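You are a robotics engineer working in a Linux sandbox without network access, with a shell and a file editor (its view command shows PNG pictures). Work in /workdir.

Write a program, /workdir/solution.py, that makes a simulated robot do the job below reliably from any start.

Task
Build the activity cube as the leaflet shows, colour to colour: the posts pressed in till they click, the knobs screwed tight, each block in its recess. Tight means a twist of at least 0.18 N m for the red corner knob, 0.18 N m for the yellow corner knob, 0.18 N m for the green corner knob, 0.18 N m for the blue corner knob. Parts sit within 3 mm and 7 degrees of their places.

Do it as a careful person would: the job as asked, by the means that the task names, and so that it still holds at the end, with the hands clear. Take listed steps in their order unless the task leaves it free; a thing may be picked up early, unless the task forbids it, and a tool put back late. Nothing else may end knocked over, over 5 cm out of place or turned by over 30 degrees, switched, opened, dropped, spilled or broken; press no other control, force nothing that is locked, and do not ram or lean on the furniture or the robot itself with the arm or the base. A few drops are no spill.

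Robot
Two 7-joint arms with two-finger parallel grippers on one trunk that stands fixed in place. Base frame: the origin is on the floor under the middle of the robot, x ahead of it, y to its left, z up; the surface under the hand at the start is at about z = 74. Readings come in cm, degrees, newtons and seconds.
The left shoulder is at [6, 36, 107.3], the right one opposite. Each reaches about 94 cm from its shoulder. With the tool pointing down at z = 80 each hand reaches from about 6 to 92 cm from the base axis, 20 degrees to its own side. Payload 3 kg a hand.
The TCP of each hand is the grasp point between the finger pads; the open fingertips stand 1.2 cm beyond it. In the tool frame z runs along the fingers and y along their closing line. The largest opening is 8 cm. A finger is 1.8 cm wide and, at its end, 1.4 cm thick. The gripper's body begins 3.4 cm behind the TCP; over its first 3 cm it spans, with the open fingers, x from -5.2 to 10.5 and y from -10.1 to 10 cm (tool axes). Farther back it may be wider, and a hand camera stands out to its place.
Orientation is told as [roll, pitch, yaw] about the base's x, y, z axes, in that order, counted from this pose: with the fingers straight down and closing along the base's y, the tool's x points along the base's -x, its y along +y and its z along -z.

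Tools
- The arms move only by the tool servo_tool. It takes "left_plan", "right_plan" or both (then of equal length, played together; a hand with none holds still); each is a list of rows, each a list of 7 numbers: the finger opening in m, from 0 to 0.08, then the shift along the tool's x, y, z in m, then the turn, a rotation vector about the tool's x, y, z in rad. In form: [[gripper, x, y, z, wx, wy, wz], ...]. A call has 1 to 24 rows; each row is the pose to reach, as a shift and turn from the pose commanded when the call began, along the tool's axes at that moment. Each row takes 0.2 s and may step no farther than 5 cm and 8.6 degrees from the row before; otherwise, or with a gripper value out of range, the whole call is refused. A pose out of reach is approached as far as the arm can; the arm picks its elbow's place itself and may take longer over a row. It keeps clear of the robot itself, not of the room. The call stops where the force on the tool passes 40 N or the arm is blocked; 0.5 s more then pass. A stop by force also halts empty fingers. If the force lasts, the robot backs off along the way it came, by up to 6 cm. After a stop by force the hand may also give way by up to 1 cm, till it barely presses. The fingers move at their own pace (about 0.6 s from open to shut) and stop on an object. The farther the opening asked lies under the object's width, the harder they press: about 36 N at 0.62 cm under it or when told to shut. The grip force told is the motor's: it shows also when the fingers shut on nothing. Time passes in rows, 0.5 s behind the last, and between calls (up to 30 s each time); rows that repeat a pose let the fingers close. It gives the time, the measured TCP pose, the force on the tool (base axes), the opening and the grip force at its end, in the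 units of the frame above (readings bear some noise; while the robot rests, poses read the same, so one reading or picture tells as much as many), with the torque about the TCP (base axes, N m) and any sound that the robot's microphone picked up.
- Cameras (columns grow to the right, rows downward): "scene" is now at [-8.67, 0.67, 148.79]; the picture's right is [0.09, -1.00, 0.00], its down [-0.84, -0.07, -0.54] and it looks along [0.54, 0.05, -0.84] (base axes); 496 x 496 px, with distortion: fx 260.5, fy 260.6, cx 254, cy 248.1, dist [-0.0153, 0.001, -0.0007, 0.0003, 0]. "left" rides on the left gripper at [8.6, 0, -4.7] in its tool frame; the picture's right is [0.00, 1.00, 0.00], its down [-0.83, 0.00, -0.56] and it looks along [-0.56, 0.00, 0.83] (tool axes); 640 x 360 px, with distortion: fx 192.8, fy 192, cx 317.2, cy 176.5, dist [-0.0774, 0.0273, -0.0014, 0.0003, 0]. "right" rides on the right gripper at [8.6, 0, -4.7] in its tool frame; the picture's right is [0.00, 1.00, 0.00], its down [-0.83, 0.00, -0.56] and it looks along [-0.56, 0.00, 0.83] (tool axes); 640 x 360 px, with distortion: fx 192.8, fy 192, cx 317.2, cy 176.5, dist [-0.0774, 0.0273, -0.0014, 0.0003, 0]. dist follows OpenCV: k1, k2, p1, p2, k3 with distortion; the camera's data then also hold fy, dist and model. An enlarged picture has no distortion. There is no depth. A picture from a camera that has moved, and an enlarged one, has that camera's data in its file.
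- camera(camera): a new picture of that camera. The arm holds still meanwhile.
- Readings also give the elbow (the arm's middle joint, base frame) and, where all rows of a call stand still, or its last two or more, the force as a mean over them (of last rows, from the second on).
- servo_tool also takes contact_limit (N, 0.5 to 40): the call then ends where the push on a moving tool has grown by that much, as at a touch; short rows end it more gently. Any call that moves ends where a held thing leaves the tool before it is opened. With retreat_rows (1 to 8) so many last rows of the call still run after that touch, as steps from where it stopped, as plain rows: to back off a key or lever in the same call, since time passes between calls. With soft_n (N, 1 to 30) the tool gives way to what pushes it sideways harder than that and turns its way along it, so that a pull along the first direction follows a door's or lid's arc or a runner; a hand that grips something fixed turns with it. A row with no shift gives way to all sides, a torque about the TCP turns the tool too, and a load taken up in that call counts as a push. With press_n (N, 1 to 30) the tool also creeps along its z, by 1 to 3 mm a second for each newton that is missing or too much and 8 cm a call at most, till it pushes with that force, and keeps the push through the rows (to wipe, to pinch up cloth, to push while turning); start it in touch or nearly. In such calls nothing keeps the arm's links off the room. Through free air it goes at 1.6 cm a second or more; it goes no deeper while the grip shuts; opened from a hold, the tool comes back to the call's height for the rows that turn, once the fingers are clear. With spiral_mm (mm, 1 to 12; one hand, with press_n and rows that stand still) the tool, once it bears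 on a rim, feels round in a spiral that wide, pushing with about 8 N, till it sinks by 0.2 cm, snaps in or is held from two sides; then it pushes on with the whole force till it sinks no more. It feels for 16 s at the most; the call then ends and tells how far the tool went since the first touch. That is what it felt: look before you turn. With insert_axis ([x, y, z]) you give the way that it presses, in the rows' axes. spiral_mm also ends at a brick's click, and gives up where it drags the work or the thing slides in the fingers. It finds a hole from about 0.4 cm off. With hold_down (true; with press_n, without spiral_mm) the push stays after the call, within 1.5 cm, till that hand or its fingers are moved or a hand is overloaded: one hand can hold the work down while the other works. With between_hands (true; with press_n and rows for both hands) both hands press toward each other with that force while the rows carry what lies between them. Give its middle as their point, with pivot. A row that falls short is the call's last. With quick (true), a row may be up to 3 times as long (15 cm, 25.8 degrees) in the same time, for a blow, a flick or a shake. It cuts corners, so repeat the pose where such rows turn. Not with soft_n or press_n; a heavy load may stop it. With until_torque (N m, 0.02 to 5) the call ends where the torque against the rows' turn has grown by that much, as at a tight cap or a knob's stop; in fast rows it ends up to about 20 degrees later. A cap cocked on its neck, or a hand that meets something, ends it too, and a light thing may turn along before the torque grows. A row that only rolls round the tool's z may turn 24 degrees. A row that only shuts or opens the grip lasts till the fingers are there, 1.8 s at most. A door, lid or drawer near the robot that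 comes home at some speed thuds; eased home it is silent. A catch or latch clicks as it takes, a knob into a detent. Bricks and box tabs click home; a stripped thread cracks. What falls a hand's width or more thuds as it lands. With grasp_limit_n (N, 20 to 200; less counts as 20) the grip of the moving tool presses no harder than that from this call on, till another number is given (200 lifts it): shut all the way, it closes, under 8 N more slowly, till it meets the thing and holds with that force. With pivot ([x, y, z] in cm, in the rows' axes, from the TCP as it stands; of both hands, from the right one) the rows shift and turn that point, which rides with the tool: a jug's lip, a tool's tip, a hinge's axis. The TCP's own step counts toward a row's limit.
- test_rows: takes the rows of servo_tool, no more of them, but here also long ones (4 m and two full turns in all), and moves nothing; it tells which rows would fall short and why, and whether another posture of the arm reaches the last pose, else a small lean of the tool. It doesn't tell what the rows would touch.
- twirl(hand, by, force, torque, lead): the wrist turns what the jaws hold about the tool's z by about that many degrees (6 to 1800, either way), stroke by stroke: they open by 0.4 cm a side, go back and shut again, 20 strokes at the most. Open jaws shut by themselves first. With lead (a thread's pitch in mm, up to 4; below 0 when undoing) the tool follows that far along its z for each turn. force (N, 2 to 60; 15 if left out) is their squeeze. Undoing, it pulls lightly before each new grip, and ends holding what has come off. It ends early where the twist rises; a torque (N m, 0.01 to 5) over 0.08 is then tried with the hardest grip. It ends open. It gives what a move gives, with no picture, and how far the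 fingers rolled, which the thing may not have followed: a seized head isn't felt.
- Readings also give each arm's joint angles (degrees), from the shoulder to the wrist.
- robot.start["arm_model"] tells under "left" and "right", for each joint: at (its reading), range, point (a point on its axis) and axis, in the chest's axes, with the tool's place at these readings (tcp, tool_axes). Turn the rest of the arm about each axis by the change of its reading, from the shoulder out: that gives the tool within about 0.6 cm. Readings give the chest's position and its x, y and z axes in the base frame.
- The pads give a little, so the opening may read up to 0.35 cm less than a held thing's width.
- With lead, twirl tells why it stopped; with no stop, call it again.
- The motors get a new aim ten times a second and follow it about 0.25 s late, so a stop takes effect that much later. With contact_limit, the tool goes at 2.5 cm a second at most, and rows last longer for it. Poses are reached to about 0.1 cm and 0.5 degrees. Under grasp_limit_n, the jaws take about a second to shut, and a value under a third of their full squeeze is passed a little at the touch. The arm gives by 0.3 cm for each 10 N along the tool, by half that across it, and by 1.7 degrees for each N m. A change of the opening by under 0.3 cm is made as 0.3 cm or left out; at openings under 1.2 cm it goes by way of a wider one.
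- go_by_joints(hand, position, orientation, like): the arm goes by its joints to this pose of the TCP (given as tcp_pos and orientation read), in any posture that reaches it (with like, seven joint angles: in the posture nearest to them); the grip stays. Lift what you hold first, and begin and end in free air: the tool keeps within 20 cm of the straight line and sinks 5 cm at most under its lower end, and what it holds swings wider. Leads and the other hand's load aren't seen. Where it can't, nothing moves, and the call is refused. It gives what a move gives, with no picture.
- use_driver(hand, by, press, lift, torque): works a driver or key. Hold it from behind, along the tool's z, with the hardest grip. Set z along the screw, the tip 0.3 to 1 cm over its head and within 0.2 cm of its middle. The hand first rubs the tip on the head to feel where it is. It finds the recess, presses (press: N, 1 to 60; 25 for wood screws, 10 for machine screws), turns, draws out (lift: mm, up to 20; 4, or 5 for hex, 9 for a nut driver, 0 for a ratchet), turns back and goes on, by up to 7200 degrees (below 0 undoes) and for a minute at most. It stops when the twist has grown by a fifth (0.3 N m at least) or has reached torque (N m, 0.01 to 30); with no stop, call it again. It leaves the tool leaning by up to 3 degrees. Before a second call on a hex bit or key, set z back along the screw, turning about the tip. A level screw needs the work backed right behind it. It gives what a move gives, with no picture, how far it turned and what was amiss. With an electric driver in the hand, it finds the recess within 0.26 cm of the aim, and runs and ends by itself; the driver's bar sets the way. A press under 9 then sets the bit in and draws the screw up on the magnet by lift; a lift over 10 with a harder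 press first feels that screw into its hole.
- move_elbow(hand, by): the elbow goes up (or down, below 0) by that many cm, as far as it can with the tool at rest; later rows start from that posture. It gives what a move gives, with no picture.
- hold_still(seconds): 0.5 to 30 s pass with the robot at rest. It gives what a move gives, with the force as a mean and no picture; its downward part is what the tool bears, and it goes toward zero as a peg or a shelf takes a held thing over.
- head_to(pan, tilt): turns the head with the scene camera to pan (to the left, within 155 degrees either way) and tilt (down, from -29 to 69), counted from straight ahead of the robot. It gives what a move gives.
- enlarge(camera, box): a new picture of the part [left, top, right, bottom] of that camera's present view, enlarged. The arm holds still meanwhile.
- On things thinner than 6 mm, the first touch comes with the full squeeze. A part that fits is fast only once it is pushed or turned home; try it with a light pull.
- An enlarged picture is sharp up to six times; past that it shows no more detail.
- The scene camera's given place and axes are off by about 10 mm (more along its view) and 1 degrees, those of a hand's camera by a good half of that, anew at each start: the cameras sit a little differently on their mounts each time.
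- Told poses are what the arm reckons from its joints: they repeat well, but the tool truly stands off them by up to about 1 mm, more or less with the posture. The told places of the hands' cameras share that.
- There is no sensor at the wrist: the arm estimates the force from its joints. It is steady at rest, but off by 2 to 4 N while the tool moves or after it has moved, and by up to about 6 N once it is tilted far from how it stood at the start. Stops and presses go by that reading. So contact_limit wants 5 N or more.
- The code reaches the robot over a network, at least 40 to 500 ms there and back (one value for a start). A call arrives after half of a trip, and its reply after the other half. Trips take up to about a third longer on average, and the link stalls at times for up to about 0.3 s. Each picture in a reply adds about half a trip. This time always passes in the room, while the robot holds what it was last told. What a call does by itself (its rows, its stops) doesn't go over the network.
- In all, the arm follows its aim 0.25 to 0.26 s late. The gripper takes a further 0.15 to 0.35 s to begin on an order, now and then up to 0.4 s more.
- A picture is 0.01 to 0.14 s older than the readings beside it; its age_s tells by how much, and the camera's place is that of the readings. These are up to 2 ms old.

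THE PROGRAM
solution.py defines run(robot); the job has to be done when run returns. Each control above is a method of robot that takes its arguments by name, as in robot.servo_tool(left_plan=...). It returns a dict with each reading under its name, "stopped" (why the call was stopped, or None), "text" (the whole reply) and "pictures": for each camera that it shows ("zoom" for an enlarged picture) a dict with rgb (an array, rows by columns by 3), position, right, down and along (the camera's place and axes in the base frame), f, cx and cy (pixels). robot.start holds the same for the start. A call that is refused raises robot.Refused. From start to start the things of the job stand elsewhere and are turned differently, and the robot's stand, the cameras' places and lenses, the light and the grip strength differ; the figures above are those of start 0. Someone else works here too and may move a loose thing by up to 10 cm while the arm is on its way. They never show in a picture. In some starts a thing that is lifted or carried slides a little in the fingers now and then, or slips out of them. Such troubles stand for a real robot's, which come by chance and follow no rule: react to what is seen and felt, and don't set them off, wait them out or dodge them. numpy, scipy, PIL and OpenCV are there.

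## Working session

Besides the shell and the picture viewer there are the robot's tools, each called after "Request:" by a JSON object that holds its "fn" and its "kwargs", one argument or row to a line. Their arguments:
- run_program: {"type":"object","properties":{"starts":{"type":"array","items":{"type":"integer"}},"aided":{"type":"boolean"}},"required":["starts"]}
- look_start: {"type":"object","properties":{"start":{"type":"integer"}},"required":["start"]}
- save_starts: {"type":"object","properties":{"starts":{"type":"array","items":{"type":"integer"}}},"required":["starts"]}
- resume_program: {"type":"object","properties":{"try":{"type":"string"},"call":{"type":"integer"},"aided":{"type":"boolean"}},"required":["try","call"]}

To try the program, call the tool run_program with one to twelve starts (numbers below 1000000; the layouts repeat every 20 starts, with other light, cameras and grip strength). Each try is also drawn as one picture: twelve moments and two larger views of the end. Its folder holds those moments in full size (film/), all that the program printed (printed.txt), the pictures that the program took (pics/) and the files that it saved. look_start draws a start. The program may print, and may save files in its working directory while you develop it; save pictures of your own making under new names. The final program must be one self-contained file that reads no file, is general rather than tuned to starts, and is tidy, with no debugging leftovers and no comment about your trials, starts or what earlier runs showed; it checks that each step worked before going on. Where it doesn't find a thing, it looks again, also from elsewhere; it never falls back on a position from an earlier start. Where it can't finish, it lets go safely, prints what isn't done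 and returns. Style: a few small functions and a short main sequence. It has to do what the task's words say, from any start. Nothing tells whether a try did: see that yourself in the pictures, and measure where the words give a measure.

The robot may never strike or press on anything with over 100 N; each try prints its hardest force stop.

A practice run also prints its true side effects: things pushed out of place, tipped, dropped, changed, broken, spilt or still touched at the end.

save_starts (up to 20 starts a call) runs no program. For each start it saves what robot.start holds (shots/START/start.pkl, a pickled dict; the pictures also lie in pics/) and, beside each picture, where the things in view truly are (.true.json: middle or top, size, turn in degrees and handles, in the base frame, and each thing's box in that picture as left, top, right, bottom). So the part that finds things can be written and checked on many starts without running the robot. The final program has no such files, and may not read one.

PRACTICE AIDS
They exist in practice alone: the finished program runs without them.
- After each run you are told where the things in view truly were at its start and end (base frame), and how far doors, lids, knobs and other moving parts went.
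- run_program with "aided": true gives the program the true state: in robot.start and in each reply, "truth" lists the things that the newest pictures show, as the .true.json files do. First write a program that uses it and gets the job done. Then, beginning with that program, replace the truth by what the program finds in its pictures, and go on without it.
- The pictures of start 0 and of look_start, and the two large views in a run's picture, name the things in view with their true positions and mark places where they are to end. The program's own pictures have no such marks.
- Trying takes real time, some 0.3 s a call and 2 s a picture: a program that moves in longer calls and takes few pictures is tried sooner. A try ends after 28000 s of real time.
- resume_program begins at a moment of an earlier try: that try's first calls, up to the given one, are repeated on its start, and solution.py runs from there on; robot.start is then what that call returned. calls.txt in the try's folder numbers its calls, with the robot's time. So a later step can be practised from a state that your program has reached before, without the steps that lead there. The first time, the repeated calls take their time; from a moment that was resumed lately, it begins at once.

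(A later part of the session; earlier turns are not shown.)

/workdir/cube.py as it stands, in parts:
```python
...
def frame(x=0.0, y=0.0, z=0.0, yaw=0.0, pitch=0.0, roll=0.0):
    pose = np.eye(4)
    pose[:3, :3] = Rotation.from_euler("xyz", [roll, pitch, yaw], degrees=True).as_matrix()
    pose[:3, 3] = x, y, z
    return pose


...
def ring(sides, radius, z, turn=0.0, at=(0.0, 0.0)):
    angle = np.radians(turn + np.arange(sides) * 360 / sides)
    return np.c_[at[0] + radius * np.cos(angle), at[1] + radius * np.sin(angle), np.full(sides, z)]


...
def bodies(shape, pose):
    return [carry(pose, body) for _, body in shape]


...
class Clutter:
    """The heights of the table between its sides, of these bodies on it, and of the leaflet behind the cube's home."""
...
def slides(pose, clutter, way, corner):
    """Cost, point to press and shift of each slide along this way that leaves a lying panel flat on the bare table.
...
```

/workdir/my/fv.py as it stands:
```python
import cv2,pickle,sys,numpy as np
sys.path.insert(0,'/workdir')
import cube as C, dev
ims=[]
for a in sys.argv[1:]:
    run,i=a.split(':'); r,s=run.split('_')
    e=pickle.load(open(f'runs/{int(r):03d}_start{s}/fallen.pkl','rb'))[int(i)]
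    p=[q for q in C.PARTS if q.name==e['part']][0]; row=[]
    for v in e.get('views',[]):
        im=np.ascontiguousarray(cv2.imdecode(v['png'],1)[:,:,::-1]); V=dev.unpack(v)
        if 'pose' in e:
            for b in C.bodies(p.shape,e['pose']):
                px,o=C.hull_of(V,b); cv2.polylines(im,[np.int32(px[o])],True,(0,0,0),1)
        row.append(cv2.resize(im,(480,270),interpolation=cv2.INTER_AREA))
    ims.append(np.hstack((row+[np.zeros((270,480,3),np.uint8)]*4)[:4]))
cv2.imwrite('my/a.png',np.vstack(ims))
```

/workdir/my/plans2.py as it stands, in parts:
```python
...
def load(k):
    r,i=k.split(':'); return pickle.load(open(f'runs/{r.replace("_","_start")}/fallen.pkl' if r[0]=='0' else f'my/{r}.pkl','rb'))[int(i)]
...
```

Request:
{"fn": "run_program", "kwargs": {
  "starts": [57,61,62,63,64,66,67,68,69,70,71,72]
}}

```text
start 57: the program ran to its end; ended at 870 s after 447 calls; force stops 0; side effects: none; picture: runs/061_start57/film.png
truly, at the start (base frame, cm): cube base middle [62.5, 7.8, 75.0], turned -90.0 degrees; orange sun panel middle [64.6, -14.2, 78.6], turned -90.0 degrees; purple star panel middle [52.2, -14.2, 78.6], turned -90.0 degrees; teal raindrop panel middle [70.8, -14.2, 78.6], turned -90.0 degrees; pink heart panel middle [58.4, -14.2, 78.6], turned -90.0 degrees; cube lid middle [64.4, 34.9, 76.4], turned -90.0 degrees; red round block middle [50.5, 31.8, 75.9], turned -90.0 degrees; blue square block middle [50.4, 43.4, 75.9], turned -90.0 degrees; green triangle block middle [50.2, 38.1, 75.9], turned -60.0 degrees; yellow hexagon block middle [50.5, 26.0, 75.9], turned -90.0 degrees; red corner post middle [58.4, -24.7, 80.4], turned -90.0 degrees; red corner knob middle [64.6, -30.5, 75.4],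 turned -135.0 degrees; yellow corner post middle [70.8, -24.7, 80.4], turned -90.0 degrees; yellow corner knob middle [52.2, -30.5, 75.4], turned -135.0 degrees; green corner post middle [52.2, -24.7, 80.4], turned -90.0 degrees; green corner knob middle [70.8, -30.5, 75.4], turned -135.0 degrees
truly, at the end (base frame, cm): cube base middle [57.8, 7.8, 75.0], turned -90.0 degrees; orange sun panel middle [51.0, 7.8, 80.2], turned -90.0 degrees; purple star panel middle [57.7, 1.0, 80.2], turned -180.0 degrees; teal raindrop panel middle [64.6, 7.8, 80.2], turned -90.0 degrees; pink heart panel middle [57.8, 14.7, 80.2], turned -180.0 degrees; cube lid middle [64.4, 34.9, 76.4], turned -90.0 degrees; red round block middle [50.5, 31.8, 75.9], turned -90.0 degrees; blue square block middle [50.4, 43.4, 75.9], turned -90.0 degrees; green triangle block middle [50.2, 38.1, 75.9], turned -60.0 degrees; yellow hexagon block middle [50.5, 26.0, 75.9], turned -90.0 degrees; red corner post middle [51.0, 14.6, 80.9], turned -90.0 degrees; red corner knob middle [64.4, -30.5, 75.4], turned -135.0 degrees; yellow corner post middle [51.0, 1.0, 80.9], turned -90.0 degrees; yellow corner knob middle [52.0, -30.5, 75.4], turned -135.0 degrees; green corner post middle [64.6, 1.0, 80.9], turned -90.0 degrees; green corner knob middle [70.6, -30.5, 75.4], turned -135.0 degrees
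purple panel -1
  #0 [-16.2   9.5  75.2] sl 12 0.8
   slide [-4.3 -1.2] 0
  #1 [-19.8   8.4  74.3] sl 0 0.7
   slide [  0. -34.] 0
  #2 [-19.8 -25.5  74.3] sl 0 0.7
   askew 0.0
  installed
cpu 119

start 61: the program ran to its end; ended at 1451 s after 577 calls; force stops 0; side effects: none; picture: runs/061_start61/film.png
truly, at the start (base frame, cm): cube base middle [55.0, 2.1, 75.0], turned -86.0 degrees; orange sun panel middle [56.8, -20.9, 78.6], turned -90.0 degrees; purple star panel middle [44.4, -20.9, 78.6], turned -90.0 degrees; teal raindrop panel middle [63.0, -20.9, 78.6], turned -90.0 degrees; pink heart panel middle [50.6, -20.9, 78.6], turned -90.0 degrees; cube lid middle [57.9, 29.0, 76.4], turned -90.0 degrees; red round block middle [44.0, 26.2, 75.9], turned -90.0 degrees; blue square block middle [44.0, 37.8, 75.9], turned -90.0 degrees; green triangle block middle [43.7, 32.5, 75.9], turned -60.0 degrees; yellow hexagon block middle [43.9, 20.4, 75.9], turned -90.0 degrees; red corner post middle [50.6, -31.4, 80.4], turned -90.0 degrees; red corner knob middle [56.8, -37.2, 75.4], turned -135.0 degrees; yellow corner post middle [63.0, -31.4, 80.4], turned -90.0 degrees; yellow corner knob middle [44.4, -37.2, 75.4], turned -135.0 degrees; green corner post middle [44.4, -31.4, 80.4], turned -90.0 degrees; green corner knob middle [63.0, -37.2, 75.4], turned -135.0 degrees
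truly, at the end (base frame, cm): cube base middle [55.0, 1.9, 75.0], turned -86.0 degrees; orange sun panel middle [48.2, 1.4, 80.2], turned -86.0 degrees; purple star panel middle [55.4, -4.8, 80.2], turned -176.0 degrees; teal raindrop panel middle [61.8, 2.5, 80.2], turned -86.0 degrees; pink heart panel middle [54.4, 8.7, 80.2], turned -176.0 degrees; cube lid middle [57.9, 29.0, 76.4], turned -90.0 degrees; red round block middle [44.0, 26.2, 75.9], turned -90.0 degrees; blue square block middle [44.0, 37.8, 75.9], turned -90.0 degrees; green triangle block middle [43.7, 32.5, 75.9], turned -60.0 degrees; yellow hexagon block middle [43.9, 20.4, 75.9], turned -90.0 degrees; red corner post middle [47.7, 8.2, 80.9], turned -86.0 degrees; red corner knob middle [56.7, -37.2, 75.4], turned -135.0 degrees; yellow corner post middle [48.7, -5.3, 80.9], turned -86.0 degrees; yellow corner knob middle [44.3, -37.2, 75.4], turned -135.0 degrees; green corner post middle [62.3, -4.3, 80.9], turned -86.0 degrees; green corner knob middle [62.9, -37.1, 75.4], turned -135.0 degrees
purple panel -1
  #0 [-15.8  10.6  75.3] sl 14 0.7
   slide [-4.5 -0. ] 0
  #1 [-19.3  10.7  74.3] sl 0 0.7
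   slide [  0.  -36.5] 0
  #2 [-19.3 -25.2  74.4] sl 0 0.7
   askew 0.0
  installed
orange panel -1
  #3 [-3.  11.5 77.3] sl 0 0.8
   slide [-17.9  -4.8] 3.0
  #4 [-15.6   8.4  75.3] sl 14 0.8
   slide [-4.8 -1.3] 0
  #5 [-19.3   7.3  74.3] sl 1 0.9
   slide [  0.  -33.5] 0
  #6 [-19.3 -26.   74.2] sl 0 0.9
   askew 0.0
  installed
cpu 187

start 62: the program ran to its end; ended at 449 s after 235 calls; force stops 0; side effects: none; picture: runs/061_start62/film.png
truly, at the start (base frame, cm): cube base middle [55.4, 7.8, 75.0], turned -90.0 degrees; orange sun panel middle [57.5, -14.2, 78.6], turned -90.0 degrees; purple star panel middle [45.1, -14.2, 78.6], turned -90.0 degrees; teal raindrop panel middle [63.7, -14.2, 78.6], turned -90.0 degrees; pink heart panel middle [51.3, -14.2, 78.6], turned -90.0 degrees; cube lid middle [58.0, 34.3, 76.4], turned -90.0 degrees; red round block middle [44.1, 31.4, 75.9], turned -90.0 degrees; blue square block middle [44.1, 43.0, 75.9], turned -90.0 degrees; green triangle block middle [43.8, 37.6, 75.9], turned -60.0 degrees; yellow hexagon block middle [44.1, 25.6, 75.9], turned -90.0 degrees; red corner post middle [51.3, -24.7, 80.4], turned -90.0 degrees; red corner knob middle [57.5, -30.5, 75.4], turned -135.0 degrees; yellow corner post middle [63.7, -24.7, 80.4], turned -90.0 degrees; yellow corner knob middle [45.1, -30.5, 75.4], turned -135.0 degrees; green corner post middle [45.1, -24.7, 80.4], turned -90.0 degrees; green corner knob middle [63.7, -30.5, 75.4], turned -135.0 degrees
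truly, at the end (base frame, cm): cube base middle [55.4, 7.8, 75.0], turned -90.0 degrees; orange sun panel middle [57.6, -14.2, 78.6], turned -90.0 degrees; purple star panel middle [45.1, -14.2, 78.6], turned -90.0 degrees; teal raindrop panel middle [63.7, -14.2, 78.6], turned -90.0 degrees; pink heart panel middle [56.0, -16.2, 78.5], turned -86.0 degrees; cube lid middle [58.0, 34.3, 76.4], turned -90.0 degrees; red round block middle [44.1, 31.4, 75.9], turned -90.0 degrees; blue square block middle [44.1, 43.0, 75.9], turned -90.0 degrees; green triangle block middle [43.8, 37.6, 75.9], turned -60.0 degrees; yellow hexagon block middle [44.1, 25.6, 75.9], turned -90.0 degrees; red corner post middle [48.7, 14.6, 80.9], turned -91.0 degrees; red corner knob middle [57.5, -30.5, 75.4], turned -135.0 degrees; yellow corner post middle [48.6, 1.0, 80.9], turned -90.0 degrees; yellow corner knob middle [45.1, -30.5, 75.4], turned -135.0 degrees; green corner post middle [62.2, 1.0, 80.9], turned -90.0 degrees; green corner knob middle [63.7, -30.5, 75.4], turned -135.0 degrees
pink panel 1
  #0 [ 1.6  8.6 78.5] sl 78 0.7
END pink panel the hand finds no way to it
cpu 70

start 63: the program ran to its end; ended at 641 s after 321 calls; force stops 0; side effects: none; picture: runs/061_start63/film.png
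truly, at the start (base frame, cm): cube base middle [62.2, 3.9, 75.0], turned -91.0 degrees; orange sun panel middle [64.6, -21.3, 78.6], turned -90.0 degrees; purple star panel middle [52.2, -21.3, 78.6], turned -90.0 degrees; teal raindrop panel middle [70.8, -21.3, 78.6], turned -90.0 degrees; pink heart panel middle [58.4, -21.3, 78.6], turned -90.0 degrees; cube lid middle [64.8, 30.1, 76.4], turned -90.0 degrees; red round block middle [50.8, 27.3, 75.9], turned -90.0 degrees; blue square block middle [50.9, 38.9, 75.9], turned -90.0 degrees; green triangle block middle [50.6, 33.5, 75.9], turned -60.0 degrees; yellow hexagon block middle [50.8, 21.5, 75.9], turned -90.0 degrees; red corner post middle [58.4, -31.8, 80.4], turned -90.0 degrees; red corner knob middle [64.6, -37.6, 75.4], turned -135.0 degrees; yellow corner post middle [70.8, -31.8, 80.4], turned -90.0 degrees; yellow corner knob middle [52.2, -37.6, 75.4], turned -135.0 degrees; green corner post middle [52.2, -31.8, 80.4], turned -90.0 degrees; green corner knob middle [70.8, -37.6, 75.4], turned -135.0 degrees
truly, at the end (base frame, cm): cube base middle [60.8, 4.0, 75.0], turned -91.0 degrees; orange sun panel middle [64.5, -21.3, 78.6], turned -90.0 degrees; purple star panel middle [52.1, -21.3, 78.6], turned -90.0 degrees; teal raindrop panel middle [75.9, -20.3, 75.7], turned -90.0 degrees; pink heart panel middle [60.8, 10.8, 80.2], turned 179.0 degrees; cube lid middle [64.8, 30.1, 76.4], turned -90.0 degrees; red round block middle [50.8, 27.3, 75.9], turned -90.0 degrees; blue square block middle [50.9, 38.9, 75.9], turned -90.0 degrees; green triangle block middle [50.6, 33.5, 75.9], turned -60.0 degrees; yellow hexagon block middle [50.8, 21.5, 75.9], turned -90.0 degrees;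 red corner post middle [54.1, 10.9, 80.9], turned -91.0 degrees; red corner knob middle [64.6, -37.6, 75.4], turned -135.0 degrees; yellow corner post middle [53.9, -2.7, 80.9], turned -91.0 degrees; yellow corner knob middle [52.1, -37.6, 75.4], turned -135.0 degrees; green corner post middle [67.5, -3.0, 80.9], turned -91.0 degrees; green corner knob middle [70.7, -37.6, 75.4], turned -135.0 degrees
327 pink panel Setback: it slipped out of the fingers
  #0 [-3.1 10.4 78.6] sl 90 0.8
teal panel 1
  #1 [14.6 11.4 76.6] sl 27 0.8
   slide [  5.8 -10. ] 0
550 pink panel Setback: it is no longer where it was
  #2 [14.4 11.5 75.8] sl 0 0.8
END teal panel the hand finds no way to it
cpu 118

start 64: the program ran to its end; ended at 844 s after 481 calls; force stops 0; side effects: none; picture: runs/061_start64/film.png
truly, at the start (base frame, cm): cube base middle [59.0, -2.8, 75.0], turned -90.0 degrees; orange sun panel middle [60.2, -24.5, 78.6], turned -90.0 degrees; purple star panel middle [47.8, -24.6, 78.6], turned -90.0 degrees; teal raindrop panel middle [66.4, -24.5, 78.6], turned -90.0 degrees; pink heart panel middle [54.0, -24.6, 78.6], turned -90.0 degrees; cube lid middle [61.5, 26.3, 76.4], turned -94.0 degrees; red round block middle [47.4, 24.3, 75.9], turned -94.0 degrees; blue square block middle [48.2, 35.9, 75.9], turned -94.0 degrees; green triangle block middle [47.6, 30.6, 75.9], turned -64.0 degrees; yellow hexagon block middle [47.0, 18.5, 75.9], turned -94.0 degrees; red corner post middle [54.1, -35.1, 80.4], turned -90.0 degrees; red corner knob middle [60.3, -40.8, 75.4], turned -135.0 degrees; yellow corner post middle [66.5, -35.0, 80.4], turned -90.0 degrees; yellow corner knob middle [47.9, -40.9, 75.4], turned -135.0 degrees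; green corner post middle [47.9, -35.1, 80.4], turned -90.0 degrees; green corner knob middle [66.5, -40.8, 75.4], turned -135.0 degrees
truly, at the end (base frame, cm): cube base middle [58.9, -2.8, 75.0], turned -90.0 degrees; orange sun panel middle [52.2, -2.8, 80.2], turned -90.0 degrees; purple star panel middle [59.0, -9.6, 80.2], turned 180.0 degrees; teal raindrop panel middle [65.8, -2.8, 80.2], turned -90.0 degrees; pink heart panel middle [58.9, 4.0, 80.2], turned 180.0 degrees; cube lid middle [61.5, 26.3, 76.4], turned -94.0 degrees; red round block middle [47.4, 24.3, 75.9], turned -94.0 degrees; blue square block middle [48.2, 35.9, 75.9], turned -94.0 degrees; green triangle block middle [47.6, 30.6, 75.9], turned -64.0 degrees; yellow hexagon block middle [47.0, 18.5, 75.9], turned -94.0 degrees; red corner post middle [52.2, 4.1, 80.9], turned -90.0 degrees; red corner knob middle [60.5, -40.8, 75.4], turned -135.0 degrees; yellow corner post middle [52.1, -9.5, 80.9], turned -90.0 degrees; yellow corner knob middle [48.1, -40.8, 75.4], turned -135.0 degrees; green corner post middle [65.7, -9.6, 80.9], turned -90.0 degrees; green corner knob middle [66.7, -40.8, 75.4], turned -135.0 degrees
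pink panel 1
  #0 [ 0.4 10.4 78.4] sl 74 0.7
   askew 0.0
  installed
orange panel 1
  #1 [ 7.8  8.1 76.9] sl 34 0.9
   askew 20.0
  installed
cpu 85

start 66: the program ran to its end; ended at 673 s after 392 calls; force stops 0; side effects: none; picture: runs/061_start66/film.png
truly, at the start (base frame, cm): cube base middle [59.5, 0.6, 75.0], turned -84.0 degrees; orange sun panel middle [61.0, -24.8, 78.6], turned -90.0 degrees; purple star panel middle [48.6, -24.8, 78.6], turned -90.0 degrees; teal raindrop panel middle [67.2, -24.8, 78.6], turned -90.0 degrees; pink heart panel middle [54.8, -24.8, 78.6], turned -90.0 degrees; cube lid middle [61.5, 27.4, 76.4], turned -89.0 degrees; red round block middle [47.6, 24.3, 75.9], turned -89.0 degrees; blue square block middle [47.4, 35.9, 75.9], turned -89.0 degrees; green triangle block middle [47.2, 30.5, 75.9], turned -59.0 degrees; yellow hexagon block middle [47.7, 18.5, 75.9], turned -89.0 degrees; red corner post middle [54.8, -35.3, 80.4], turned -90.0 degrees; red corner knob middle [61.0, -41.1, 75.4], turned -135.0 degrees; yellow corner post middle [67.2, -35.3, 80.4], turned -90.0 degrees; yellow corner knob middle [48.6, -41.1, 75.4], turned -135.0 degrees; green corner post middle [48.6, -35.3, 80.4], turned -90.0 degrees; green corner knob middle [67.2, -41.1, 75.4], turned -135.0 degrees
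truly, at the end (base frame, cm): cube base middle [59.6, 0.7, 75.0], turned -84.0 degrees; orange sun panel middle [52.9, 0.0, 80.2], turned -84.0 degrees; purple star panel middle [60.3, -6.1, 80.2], turned -174.0 degrees; teal raindrop panel middle [66.4, 1.5, 80.2], turned -84.0 degrees; pink heart panel middle [58.8, 7.5, 80.2], turned -174.0 degrees; cube lid middle [61.5, 27.4, 76.4], turned -89.0 degrees; red round block middle [47.6, 24.3, 75.9], turned -89.0 degrees; blue square block middle [47.4, 35.9, 75.9], turned -89.0 degrees; green triangle block middle [47.2, 30.5, 75.9], turned -59.0 degrees; yellow hexagon block middle [47.7, 18.5, 75.9], turned -89.0 degrees; red corner post middle [52.1, 6.7, 80.9], turned -84.0 degrees; red corner knob middle [62.9, -42.3, 75.4], turned -146.0 degrees; yellow corner post middle [53.6, -6.8, 80.9], turned -83.0 degrees; yellow corner knob middle [50.7, -40.0, 75.4], turned -146.0 degrees; green corner post middle [67.1, -5.3, 80.9], turned -84.0 degrees; green corner knob middle [69.1, -43.8, 75.4], turned -146.0 degrees
purple panel 1
  #0 [-4.7 11.4 76.9] sl 34 0.7
   askew 52.0
  installed
cpu 45

start 67: the program ran to its end; ended at 949 s after 443 calls; force stops 0; side effects: none; picture: runs/061_start67/film.png
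truly, at the start (base frame, cm): cube base middle [60.6, 3.3, 75.0], turned -66.0 degrees; orange sun panel middle [64.5, -21.3, 78.6], turned -90.0 degrees; purple star panel middle [52.1, -21.3, 78.6], turned -90.0 degrees; teal raindrop panel middle [70.7, -21.3, 78.6], turned -90.0 degrees; pink heart panel middle [58.3, -21.3, 78.6], turned -90.0 degrees; cube lid middle [64.9, 30.6, 76.4], turned -92.0 degrees; red round block middle [50.9, 28.1, 75.9], turned -92.0 degrees; blue square block middle [51.2, 39.7, 75.9], turned -92.0 degrees; green triangle block middle [50.8, 34.4, 75.9], turned -62.0 degrees; yellow hexagon block middle [50.7, 22.3, 75.9], turned -92.0 degrees; red corner post middle [58.3, -31.8, 80.4], turned -90.0 degrees; red corner knob middle [64.5, -37.6, 75.4], turned -135.0 degrees; yellow corner post middle [70.7, -31.8, 80.4], turned -90.0 degrees; yellow corner knob middle [52.1, -37.6, 75.4], turned -135.0 degrees; green corner post middle [52.1, -31.8, 80.4], turned -90.0 degrees; green corner knob middle [70.7, -37.6, 75.4], turned -135.0 degrees
truly, at the end (base frame, cm): cube base middle [60.6, 3.3, 75.0], turned -65.0 degrees; orange sun panel middle [54.4, 0.3, 80.2], turned -65.0 degrees; purple star panel middle [63.4, -2.9, 80.2], turned -155.0 degrees; teal raindrop panel middle [66.7, 6.1, 80.2], turned -65.0 degrees; pink heart panel middle [57.7, 9.4, 80.2], turned -155.0 degrees; cube lid middle [64.9, 30.6, 76.4], turned -92.0 degrees; red round block middle [50.9, 28.1, 75.9], turned -92.0 degrees; blue square block middle [51.2, 39.7, 75.9], turned -92.0 degrees; green triangle block middle [50.8, 34.4, 75.9], turned -62.0 degrees; yellow hexagon block middle [50.7, 22.3, 75.9], turned -92.0 degrees; red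 corner post middle [51.6, 6.6, 80.9], turned -65.0 degrees; red corner knob middle [64.5, -37.6, 75.4], turned -135.0 degrees; yellow corner post middle [57.2, -5.8, 80.9], turned -65.0 degrees; yellow corner knob middle [52.1, -37.6, 75.4], turned -135.0 degrees; green corner post middle [69.6, -0.1, 80.9], turned -65.0 degrees; green corner knob middle [70.7, -37.6, 75.4], turned -135.0 degrees
purple panel -1
  #0 [-15.9   8.5  75.3] sl 13 0.7
   slide [-4.3 -1.2] 0
  #1 [-19.4   7.6  74.3] sl 0 0.7
   slide [  0. -33.] 0
  #2 [-19.3 -25.3  74.4] sl 0 0.7
   askew 0.0
  installed
cpu 114

start 68: the program ran to its end; ended at 760 s after 412 calls; force stops 0; side effects: none; picture: runs/061_start68/film.png
truly, at the start (base frame, cm): cube base middle [62.4, 8.0, 75.0], turned -95.0 degrees; orange sun panel middle [64.6, -14.2, 78.6], turned -90.0 degrees; purple star panel middle [52.2, -14.2, 78.6], turned -90.0 degrees; teal raindrop panel middle [70.8, -14.2, 78.6], turned -90.0 degrees; pink heart panel middle [58.4, -14.2, 78.6], turned -90.0 degrees; cube lid middle [64.6, 34.8, 76.4], turned -93.0 degrees; red round block middle [50.5, 32.5, 75.9], turned -93.0 degrees; blue square block middle [51.1, 44.1, 75.9], turned -93.0 degrees; green triangle block middle [50.6, 38.8, 75.9], turned -63.0 degrees; yellow hexagon block middle [50.3, 26.7, 75.9], turned -93.0 degrees; red corner post middle [58.4, -24.7, 80.4], turned -90.0 degrees; red corner knob middle [64.6, -30.5, 75.4], turned -135.0 degrees; yellow corner post middle [70.8, -24.7, 80.4], turned -90.0 degrees; yellow corner knob middle [52.2, -30.5, 75.4], turned -135.0 degrees; green corner post middle [52.2, -24.7, 80.4], turned -90.0 degrees; green corner knob middle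 [70.8, -30.5, 75.4], turned -135.0 degrees
truly, at the end (base frame, cm): cube base middle [57.6, 8.4, 75.0], turned -95.0 degrees; orange sun panel middle [50.8, 9.0, 80.2], turned -95.0 degrees; purple star panel middle [57.0, 1.6, 80.2], turned 174.0 degrees; teal raindrop panel middle [64.3, 7.8, 80.2], turned -95.0 degrees; pink heart panel middle [58.3, 15.1, 80.2], turned 175.0 degrees; cube lid middle [64.6, 34.8, 76.4], turned -93.0 degrees; red round block middle [50.5, 32.5, 75.9], turned -93.0 degrees; blue square block middle [51.1, 44.1, 75.9], turned -93.0 degrees; green triangle block middle [50.6, 38.8, 75.9], turned -63.0 degrees; yellow hexagon block middle [50.3, 26.7, 75.9], turned -93.0 degrees; red corner post middle [51.4, 15.8, 80.9], turned -95.0 degrees; red corner knob middle [66.4, -32.2, 75.4], turned -145.0 degrees; yellow corner post middle [50.1, 2.3, 80.9], turned -96.0 degrees; yellow corner knob middle [54.2, -30.1, 75.4], turned -145.0 degrees; green corner post middle [63.7, 1.0, 80.9], turned -95.0 degrees; green corner knob middle [72.6, -33.4, 75.4], turned -145.0 degrees
277 red post Setback: it slipped out of the fingers
purple panel 1
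  #0 [-4.8 11.  76.9] sl 34 0.8
   askew 52.0
  installed
cpu 48

start 69: the program ran to its end; ended at 1073 s after 501 calls; force stops 0; side effects: none; picture: runs/061_start69/film.png
truly, at the start (base frame, cm): cube base middle [65.7, 5.2, 75.0], turned -90.0 degrees; orange sun panel middle [68.1, -17.8, 78.6], turned -90.0 degrees; purple star panel middle [55.7, -17.8, 78.6], turned -90.0 degrees; teal raindrop panel middle [74.3, -17.7, 78.6], turned -90.0 degrees; pink heart panel middle [61.9, -17.8, 78.6], turned -90.0 degrees; cube lid middle [68.3, 31.2, 76.4], turned -89.0 degrees; red round block middle [54.4, 28.1, 75.9], turned -89.0 degrees; blue square block middle [54.3, 39.7, 75.9], turned -89.0 degrees; green triangle block middle [54.1, 34.4, 75.9], turned -59.0 degrees; yellow hexagon block middle [54.5, 22.3, 75.9], turned -89.0 degrees; red corner post middle [61.9, -28.3, 80.4], turned -90.0 degrees; red corner knob middle [68.1, -34.1, 75.4], turned -135.0 degrees; yellow corner post middle [74.3, -28.2, 80.4], turned -90.0 degrees; yellow corner knob middle [55.7, -34.1, 75.4], turned -135.0 degrees; green corner post middle [55.7, -28.3, 80.4], turned -90.0 degrees; green corner knob middle [74.3, -34.0, 75.4], turned -135.0 degrees
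truly, at the end (base frame, cm): cube base middle [59.7, 5.3, 75.0], turned -91.0 degrees; orange sun panel middle [52.9, 5.3, 80.2], turned -91.0 degrees; purple star panel middle [59.6, -1.5, 80.2], turned 179.0 degrees; teal raindrop panel middle [66.5, 5.1, 80.2], turned -91.0 degrees; pink heart panel middle [59.8, 12.1, 80.2], turned 179.0 degrees; cube lid middle [68.3, 31.2, 76.4], turned -89.0 degrees; red round block middle [54.4, 28.1, 75.9], turned -89.0 degrees; blue square block middle [54.3, 39.7, 75.9], turned -89.0 degrees; green triangle block middle [54.1, 34.4, 75.9], turned -59.0 degrees; yellow hexagon block middle [54.5, 22.3, 75.9], turned -89.0 degrees; red corner post middle [53.0, 12.2, 80.9], turned -91.0 degrees; red corner knob middle [68.2, -34.1, 75.4], turned -135.0 degrees; yellow corner post middle [52.8, -1.4, 80.9], turned -91.0 degrees; yellow corner knob middle [55.8, -34.0, 75.4], turned -135.0 degrees; green corner post middle [66.4, -1.6, 80.9], turned -91.0 degrees; green corner knob middle [74.4, -34.1, 75.4], turned -135.0 degrees
orange panel -1
  #0 [ 2.9  8.7 77.3] sl 0 0.8
   slide [-24.1  -6.5] 3.0
  #1 [-15.3   3.9  75.4] sl 14 0.8
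   slide [-5.8 -1.6] 0
  #2 [-20.    2.6  74.3] sl 1 0.9
   slide [  0. -18.] 0
  #3 [-20.  -15.   74.3] sl 1 0.7
   slide [  0.  -10.5] 0
  #4 [-19.9 -25.3  74.3] sl 0 0.9
   askew 10.0
  installed
cpu 142

start 70: the program ran to its end; ended at 639 s after 363 calls; force stops 0; side effects: none; picture: runs/061_start70/film.png
truly, at the start (base frame, cm): cube base middle [62.5, 0.7, 75.0], turned -90.0 degrees; orange sun panel middle [64.6, -21.3, 78.6], turned -90.0 degrees; purple star panel middle [52.2, -21.3, 78.6], turned -90.0 degrees; teal raindrop panel middle [70.8, -21.3, 78.6], turned -90.0 degrees; pink heart panel middle [58.4, -21.3, 78.6], turned -90.0 degrees; cube lid middle [65.0, 27.2, 76.4], turned -90.0 degrees; red round block middle [51.1, 24.3, 75.9], turned -90.0 degrees; blue square block middle [51.1, 35.9, 75.9], turned -90.0 degrees; green triangle block middle [50.9, 30.6, 75.9], turned -60.0 degrees; yellow hexagon block middle [51.1, 18.5, 75.9], turned -90.0 degrees; red corner post middle [58.4, -31.8, 80.4], turned -90.0 degrees; red corner knob middle [64.6, -37.6, 75.4], turned -135.0 degrees; yellow corner post middle [70.8, -31.8, 80.4], turned -90.0 degrees; yellow corner knob middle [52.2, -37.6, 75.4], turned -135.0 degrees; green corner post middle [52.2, -31.8, 80.4], turned -90.0 degrees; green corner knob middle [70.8, -37.6, 75.4], turned -135.0 degrees
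truly, at the end (base frame, cm): cube base middle [62.5, 0.7, 75.0], turned -90.0 degrees; orange sun panel middle [55.7, 0.8, 80.2], turned -90.0 degrees; purple star panel middle [62.4, -6.0, 80.2], turned 180.0 degrees; teal raindrop panel middle [69.3, 0.8, 80.2], turned -90.0 degrees; pink heart panel middle [62.5, 7.6, 80.2], turned 180.0 degrees; cube lid middle [65.0, 27.2, 76.4], turned -90.0 degrees; red round block middle [51.1, 24.3, 75.9], turned -90.0 degrees; blue square block middle [51.1, 35.9, 75.9], turned -90.0 degrees; green triangle block middle [50.9, 30.6, 75.9], turned -60.0 degrees; yellow hexagon block middle [51.1, 18.5, 75.9], turned -90.0 degrees; red corner post middle [55.8, 7.6, 80.9], turned -90.0 degrees; red corner knob middle [64.3, -37.5, 75.4], turned -134.0 degrees; yellow corner post middle [55.7, -6.0, 80.9], turned -90.0 degrees; yellow corner knob middle [51.9, -37.7, 75.4], turned -134.0 degrees; green corner post middle [69.3, -6.1, 80.9], turned -90.0 degrees; green corner knob middle [70.5, -37.5, 75.4], turned -134.0 degrees
purple panel 1
  installed
cpu 22

start 71: the program ran to its end; ended at 1032 s after 504 calls; force stops 0; side effects: none; picture: runs/061_start71/film.png
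truly, at the start (base frame, cm): cube base middle [66.1, 5.0, 75.0], turned -91.0 degrees; orange sun panel middle [68.1, -17.8, 78.6], turned -90.0 degrees; purple star panel middle [55.7, -17.8, 78.6], turned -90.0 degrees; teal raindrop panel middle [74.3, -17.7, 78.6], turned -90.0 degrees; pink heart panel middle [61.9, -17.8, 78.6], turned -90.0 degrees; cube lid middle [68.6, 30.8, 76.4], turned -90.0 degrees; red round block middle [54.7, 27.9, 75.9], turned -90.0 degrees; blue square block middle [54.7, 39.5, 75.9], turned -90.0 degrees; green triangle block middle [54.4, 34.1, 75.9], turned -60.0 degrees; yellow hexagon block middle [54.7, 22.1, 75.9], turned -90.0 degrees; red corner post middle [61.9, -28.3, 80.4], turned -90.0 degrees; red corner knob middle [68.1, -34.1, 75.4], turned -135.0 degrees; yellow corner post middle [74.3, -28.2, 80.4], turned -90.0 degrees; yellow corner knob middle [55.7, -34.1, 75.4], turned -135.0 degrees; green corner post middle [55.7, -28.3, 80.4], turned -90.0 degrees; green corner knob middle [74.3, -34.0, 75.4], turned -135.0 degrees
truly, at the end (base frame, cm): cube base middle [60.1, 5.1, 75.0], turned -90.0 degrees; orange sun panel middle [53.2, 5.1, 80.2], turned 89.0 degrees; purple star panel middle [60.1, -1.6, 80.2], turned 0.0 degrees; teal raindrop panel middle [66.9, 5.0, 80.2], turned -90.0 degrees; pink heart panel middle [60.2, 11.9, 80.2], turned 180.0 degrees; cube lid middle [68.6, 30.8, 76.4], turned -90.0 degrees; red round block middle [54.7, 27.9, 75.9], turned -90.0 degrees; blue square block middle [54.7, 39.5, 75.9], turned -90.0 degrees; green triangle block middle [54.4, 34.1, 75.9], turned -60.0 degrees; yellow hexagon block middle [54.7, 22.1, 75.9], turned -90.0 degrees; red corner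 post middle [53.3, 12.0, 80.9], turned -90.0 degrees; red corner knob middle [68.1, -33.9, 75.4], turned -135.0 degrees; yellow corner post middle [53.2, -1.6, 80.9], turned -91.0 degrees; yellow corner knob middle [55.7, -33.9, 75.4], turned -135.0 degrees; green corner post middle [66.8, -1.7, 80.9], turned -91.0 degrees; green corner knob middle [74.3, -33.9, 75.4], turned -135.0 degrees
230 yellow post Setback: it slipped out of the fingers
purple panel 1
  #0 [-4.2 13.2 77.2] sl 24 0.8
   askew 40.0
  #1 [ -3.4 -18.4  80.1] sl 90 0.9
   askew 0.0
705 teal panel Setback: the arm was stopped on its way: stopped in row 12 (right hand): the held thing left the tool; the commanded pose is now the measured one
  #2 [  5.1 -18.1  80.1] sl 90 0.9
   askew 0.0
  installed
cpu 128

start 72: the program ran to its end; ended at 1046 s after 439 calls; force stops 0; side effects: none; picture: runs/061_start72/film.png
truly, at the start (base frame, cm): cube base middle [51.9, -2.8, 75.0], turned -90.0 degrees; orange sun panel middle [53.9, -24.8, 78.6], turned -90.0 degrees; purple star panel middle [41.5, -24.8, 78.6], turned -90.0 degrees; teal raindrop panel middle [60.1, -24.8, 78.6], turned -90.0 degrees; pink heart panel middle [47.7, -24.8, 78.6], turned -90.0 degrees; cube lid middle [54.4, 23.7, 76.4], turned -90.0 degrees; red round block middle [40.5, 20.8, 75.9], turned -90.0 degrees; blue square block middle [40.5, 32.4, 75.9], turned -90.0 degrees; green triangle block middle [40.3, 27.1, 75.9], turned -60.0 degrees; yellow hexagon block middle [40.5, 15.0, 75.9], turned -90.0 degrees; red corner post middle [47.7, -35.3, 80.4], turned -90.0 degrees; red corner knob middle [53.9, -41.1, 75.4], turned -135.0 degrees; yellow corner post middle [60.1, -35.3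, 80.4], turned -90.0 degrees; yellow corner knob middle [41.5, -41.1, 75.4], turned -135.0 degrees; green corner post middle [41.5, -35.3, 80.4], turned -90.0 degrees; green corner knob middle [60.1, -41.1, 75.4], turned -135.0 degrees
truly, at the end (base frame, cm): cube base middle [51.8, -2.8, 75.0], turned -91.0 degrees; orange sun panel middle [45.0, -2.7, 80.2], turned -91.0 degrees; purple star panel middle [51.7, -9.6, 80.2], turned 180.0 degrees; teal raindrop panel middle [58.6, -2.9, 80.2], turned -91.0 degrees; pink heart panel middle [51.8, 4.0, 80.2], turned 179.0 degrees; cube lid middle [54.4, 23.7, 76.4], turned -90.0 degrees; red round block middle [40.5, 20.8, 75.9], turned -90.0 degrees; blue square block middle [40.5, 32.4, 75.9], turned -90.0 degrees; green triangle block middle [40.3, 27.1, 75.9], turned -60.0 degrees; yellow hexagon block middle [40.5, 15.0, 75.9], turned -90.0 degrees; red corner post middle [45.0, 4.1, 80.9], turned -90.0 degrees; red corner knob middle [53.9, -41.1, 75.4], turned -135.0 degrees; yellow corner post middle [44.9, -9.5, 80.9], turned -90.0 degrees; yellow corner knob middle [41.5, -41.1, 75.4], turned -135.0 degrees; green corner post middle [58.5, -9.7, 80.9], turned -91.0 degrees; green corner knob middle [60.1, -41.1, 75.4], turned -135.0 degrees
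purple panel -1
  #0 [-16.3  10.9  75.3] sl 11 0.9
   slide [-4.8 -1.3] 0
  #1 [-19.6  10.3  74.3] sl 0 0.7
   slide [  0. -36.] 0
  #2 [-19.5 -25.7  74.3] sl 0 0.8
   askew 0.0
  installed
cpu 107
```

```bash
cd /workdir
python my/plans2.py 061_63:2 061_62:0; grep -E "planned|slide|edge" runs/061_start63/log.txt runs/061_start62/log.txt | cut -c1-200; python my/fv.py 61_63:2 61_62:0
cat > my/dbg10.py <<'E'
import sys; sys.path[:0]=['/workdir','/workdir/my']
from plans2 import *
e=load(sys.argv[1]); pose=e['pose']; o=e['rack'][5].mean(0)*(1,1,0); corner=np.array([o[0]-23.7,e['home'][1]-60])
cl=Clutter(bodies(e['known'],frame())+e['rack'],e['home'],(corner[1],100))
print(pose,o,e['home'])
for w in ring(24,1,0)[1:13]*(1,-1,1):
    r=list(slides(pose,cl,w,corner+(2.5,1.5))); print(w,len(r),min(r,key=cost_of) if r else '')
E
python my/dbg10.py 061_63:2
```

```text
061_63:2 teal [14.4 11.5 75.8] sl 0 | NO WAY cpu 4
061_62:0 pink [ 1.6  8.6 78.5] sl 78 | NO WAY cpu 5
runs/061_start63/log.txt: 526 =  edge [ 37.44 -38.17  74.  ] [-24.7 -42. ]
runs/061_start63/log.txt: 526 =  edge [ 58.14 -59.07  74.  ] [ -4.  -62.9]
runs/061_start63/log.txt: 529 =  planned 25 False 0 0
runs/061_start63/log.txt: 529 =  slide [ 5.75 -9.96 -0.  ] hand [ 76.73 -22.14  77.14] [ 0.  0. -1.] 50 call 291
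runs/061_start63/log.txt: 641 =  planned 25 False 0 0
runs/061_start63/log.txt: 641 =  planned 53 False 0 0
runs/061_start62/log.txt: 446 =  edge [ 30.35 -34.31  74.  ] [-25.3 -42. ]
runs/061_start62/log.txt: 446 =  edge [ 51.65 -52.11  74.  ] [ -4.  -59.8]
runs/061_start62/log.txt: 449 =  planned 53 False 0 0
[[  0.    0.   -1.   80.1]
 [ -0.   -1.   -0.  -20.3]
 [ -1.    0.   -0.   75.8]
 [  0.    0.    0.    1. ]] [ 61.5 -31.8   0. ] [62.1  3.8]
[ 1.  -0.3  0. ] 5 (np.float64(15.924967153176684), array([ 74.9, -20.1,  76. ]), array([ 5.8, -1.6, -1.5]))
[ 0.9 -0.5  0. ] 6 (np.float64(14.951589741120593), array([ 75. , -19.8,  76. ]), array([ 6.1, -3.5, -1.5]))
[ 0.7 -0.7  0. ] 7 (np.float64(13.61461288230576), array([ 75.1, -19.6,  76. ]), array([ 6. , -6. , -1.5]))
[ 0.5 -0.9  0. ] 9 (np.float64(12.738788838602463), array([ 75.4, -19.5,  76. ]), array([  6. , -10.4,  -1.5]))
[ 0.3 -1.   0. ] 16 (np.float64(14.53144646467565), array([ 75.6, -19.4,  76. ]), array([  5.8, -21.7,  -1.5]))
[ 0. -1.  0.] 5 (np.float64(19.608996994626143), array([ 75.9, -19.3,  76. ]), array([  0. , -28. ,  -1.5]))
[-0.3 -1.   0. ] 0 
[-0.5 -0.9  0. ] 0 
[-0.7 -0.7  0. ] 0 
[-0.9 -0.5  0. ] 0 
[-1.  -0.3  0. ] 0 
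[-1. -0.  0.] 0 
```

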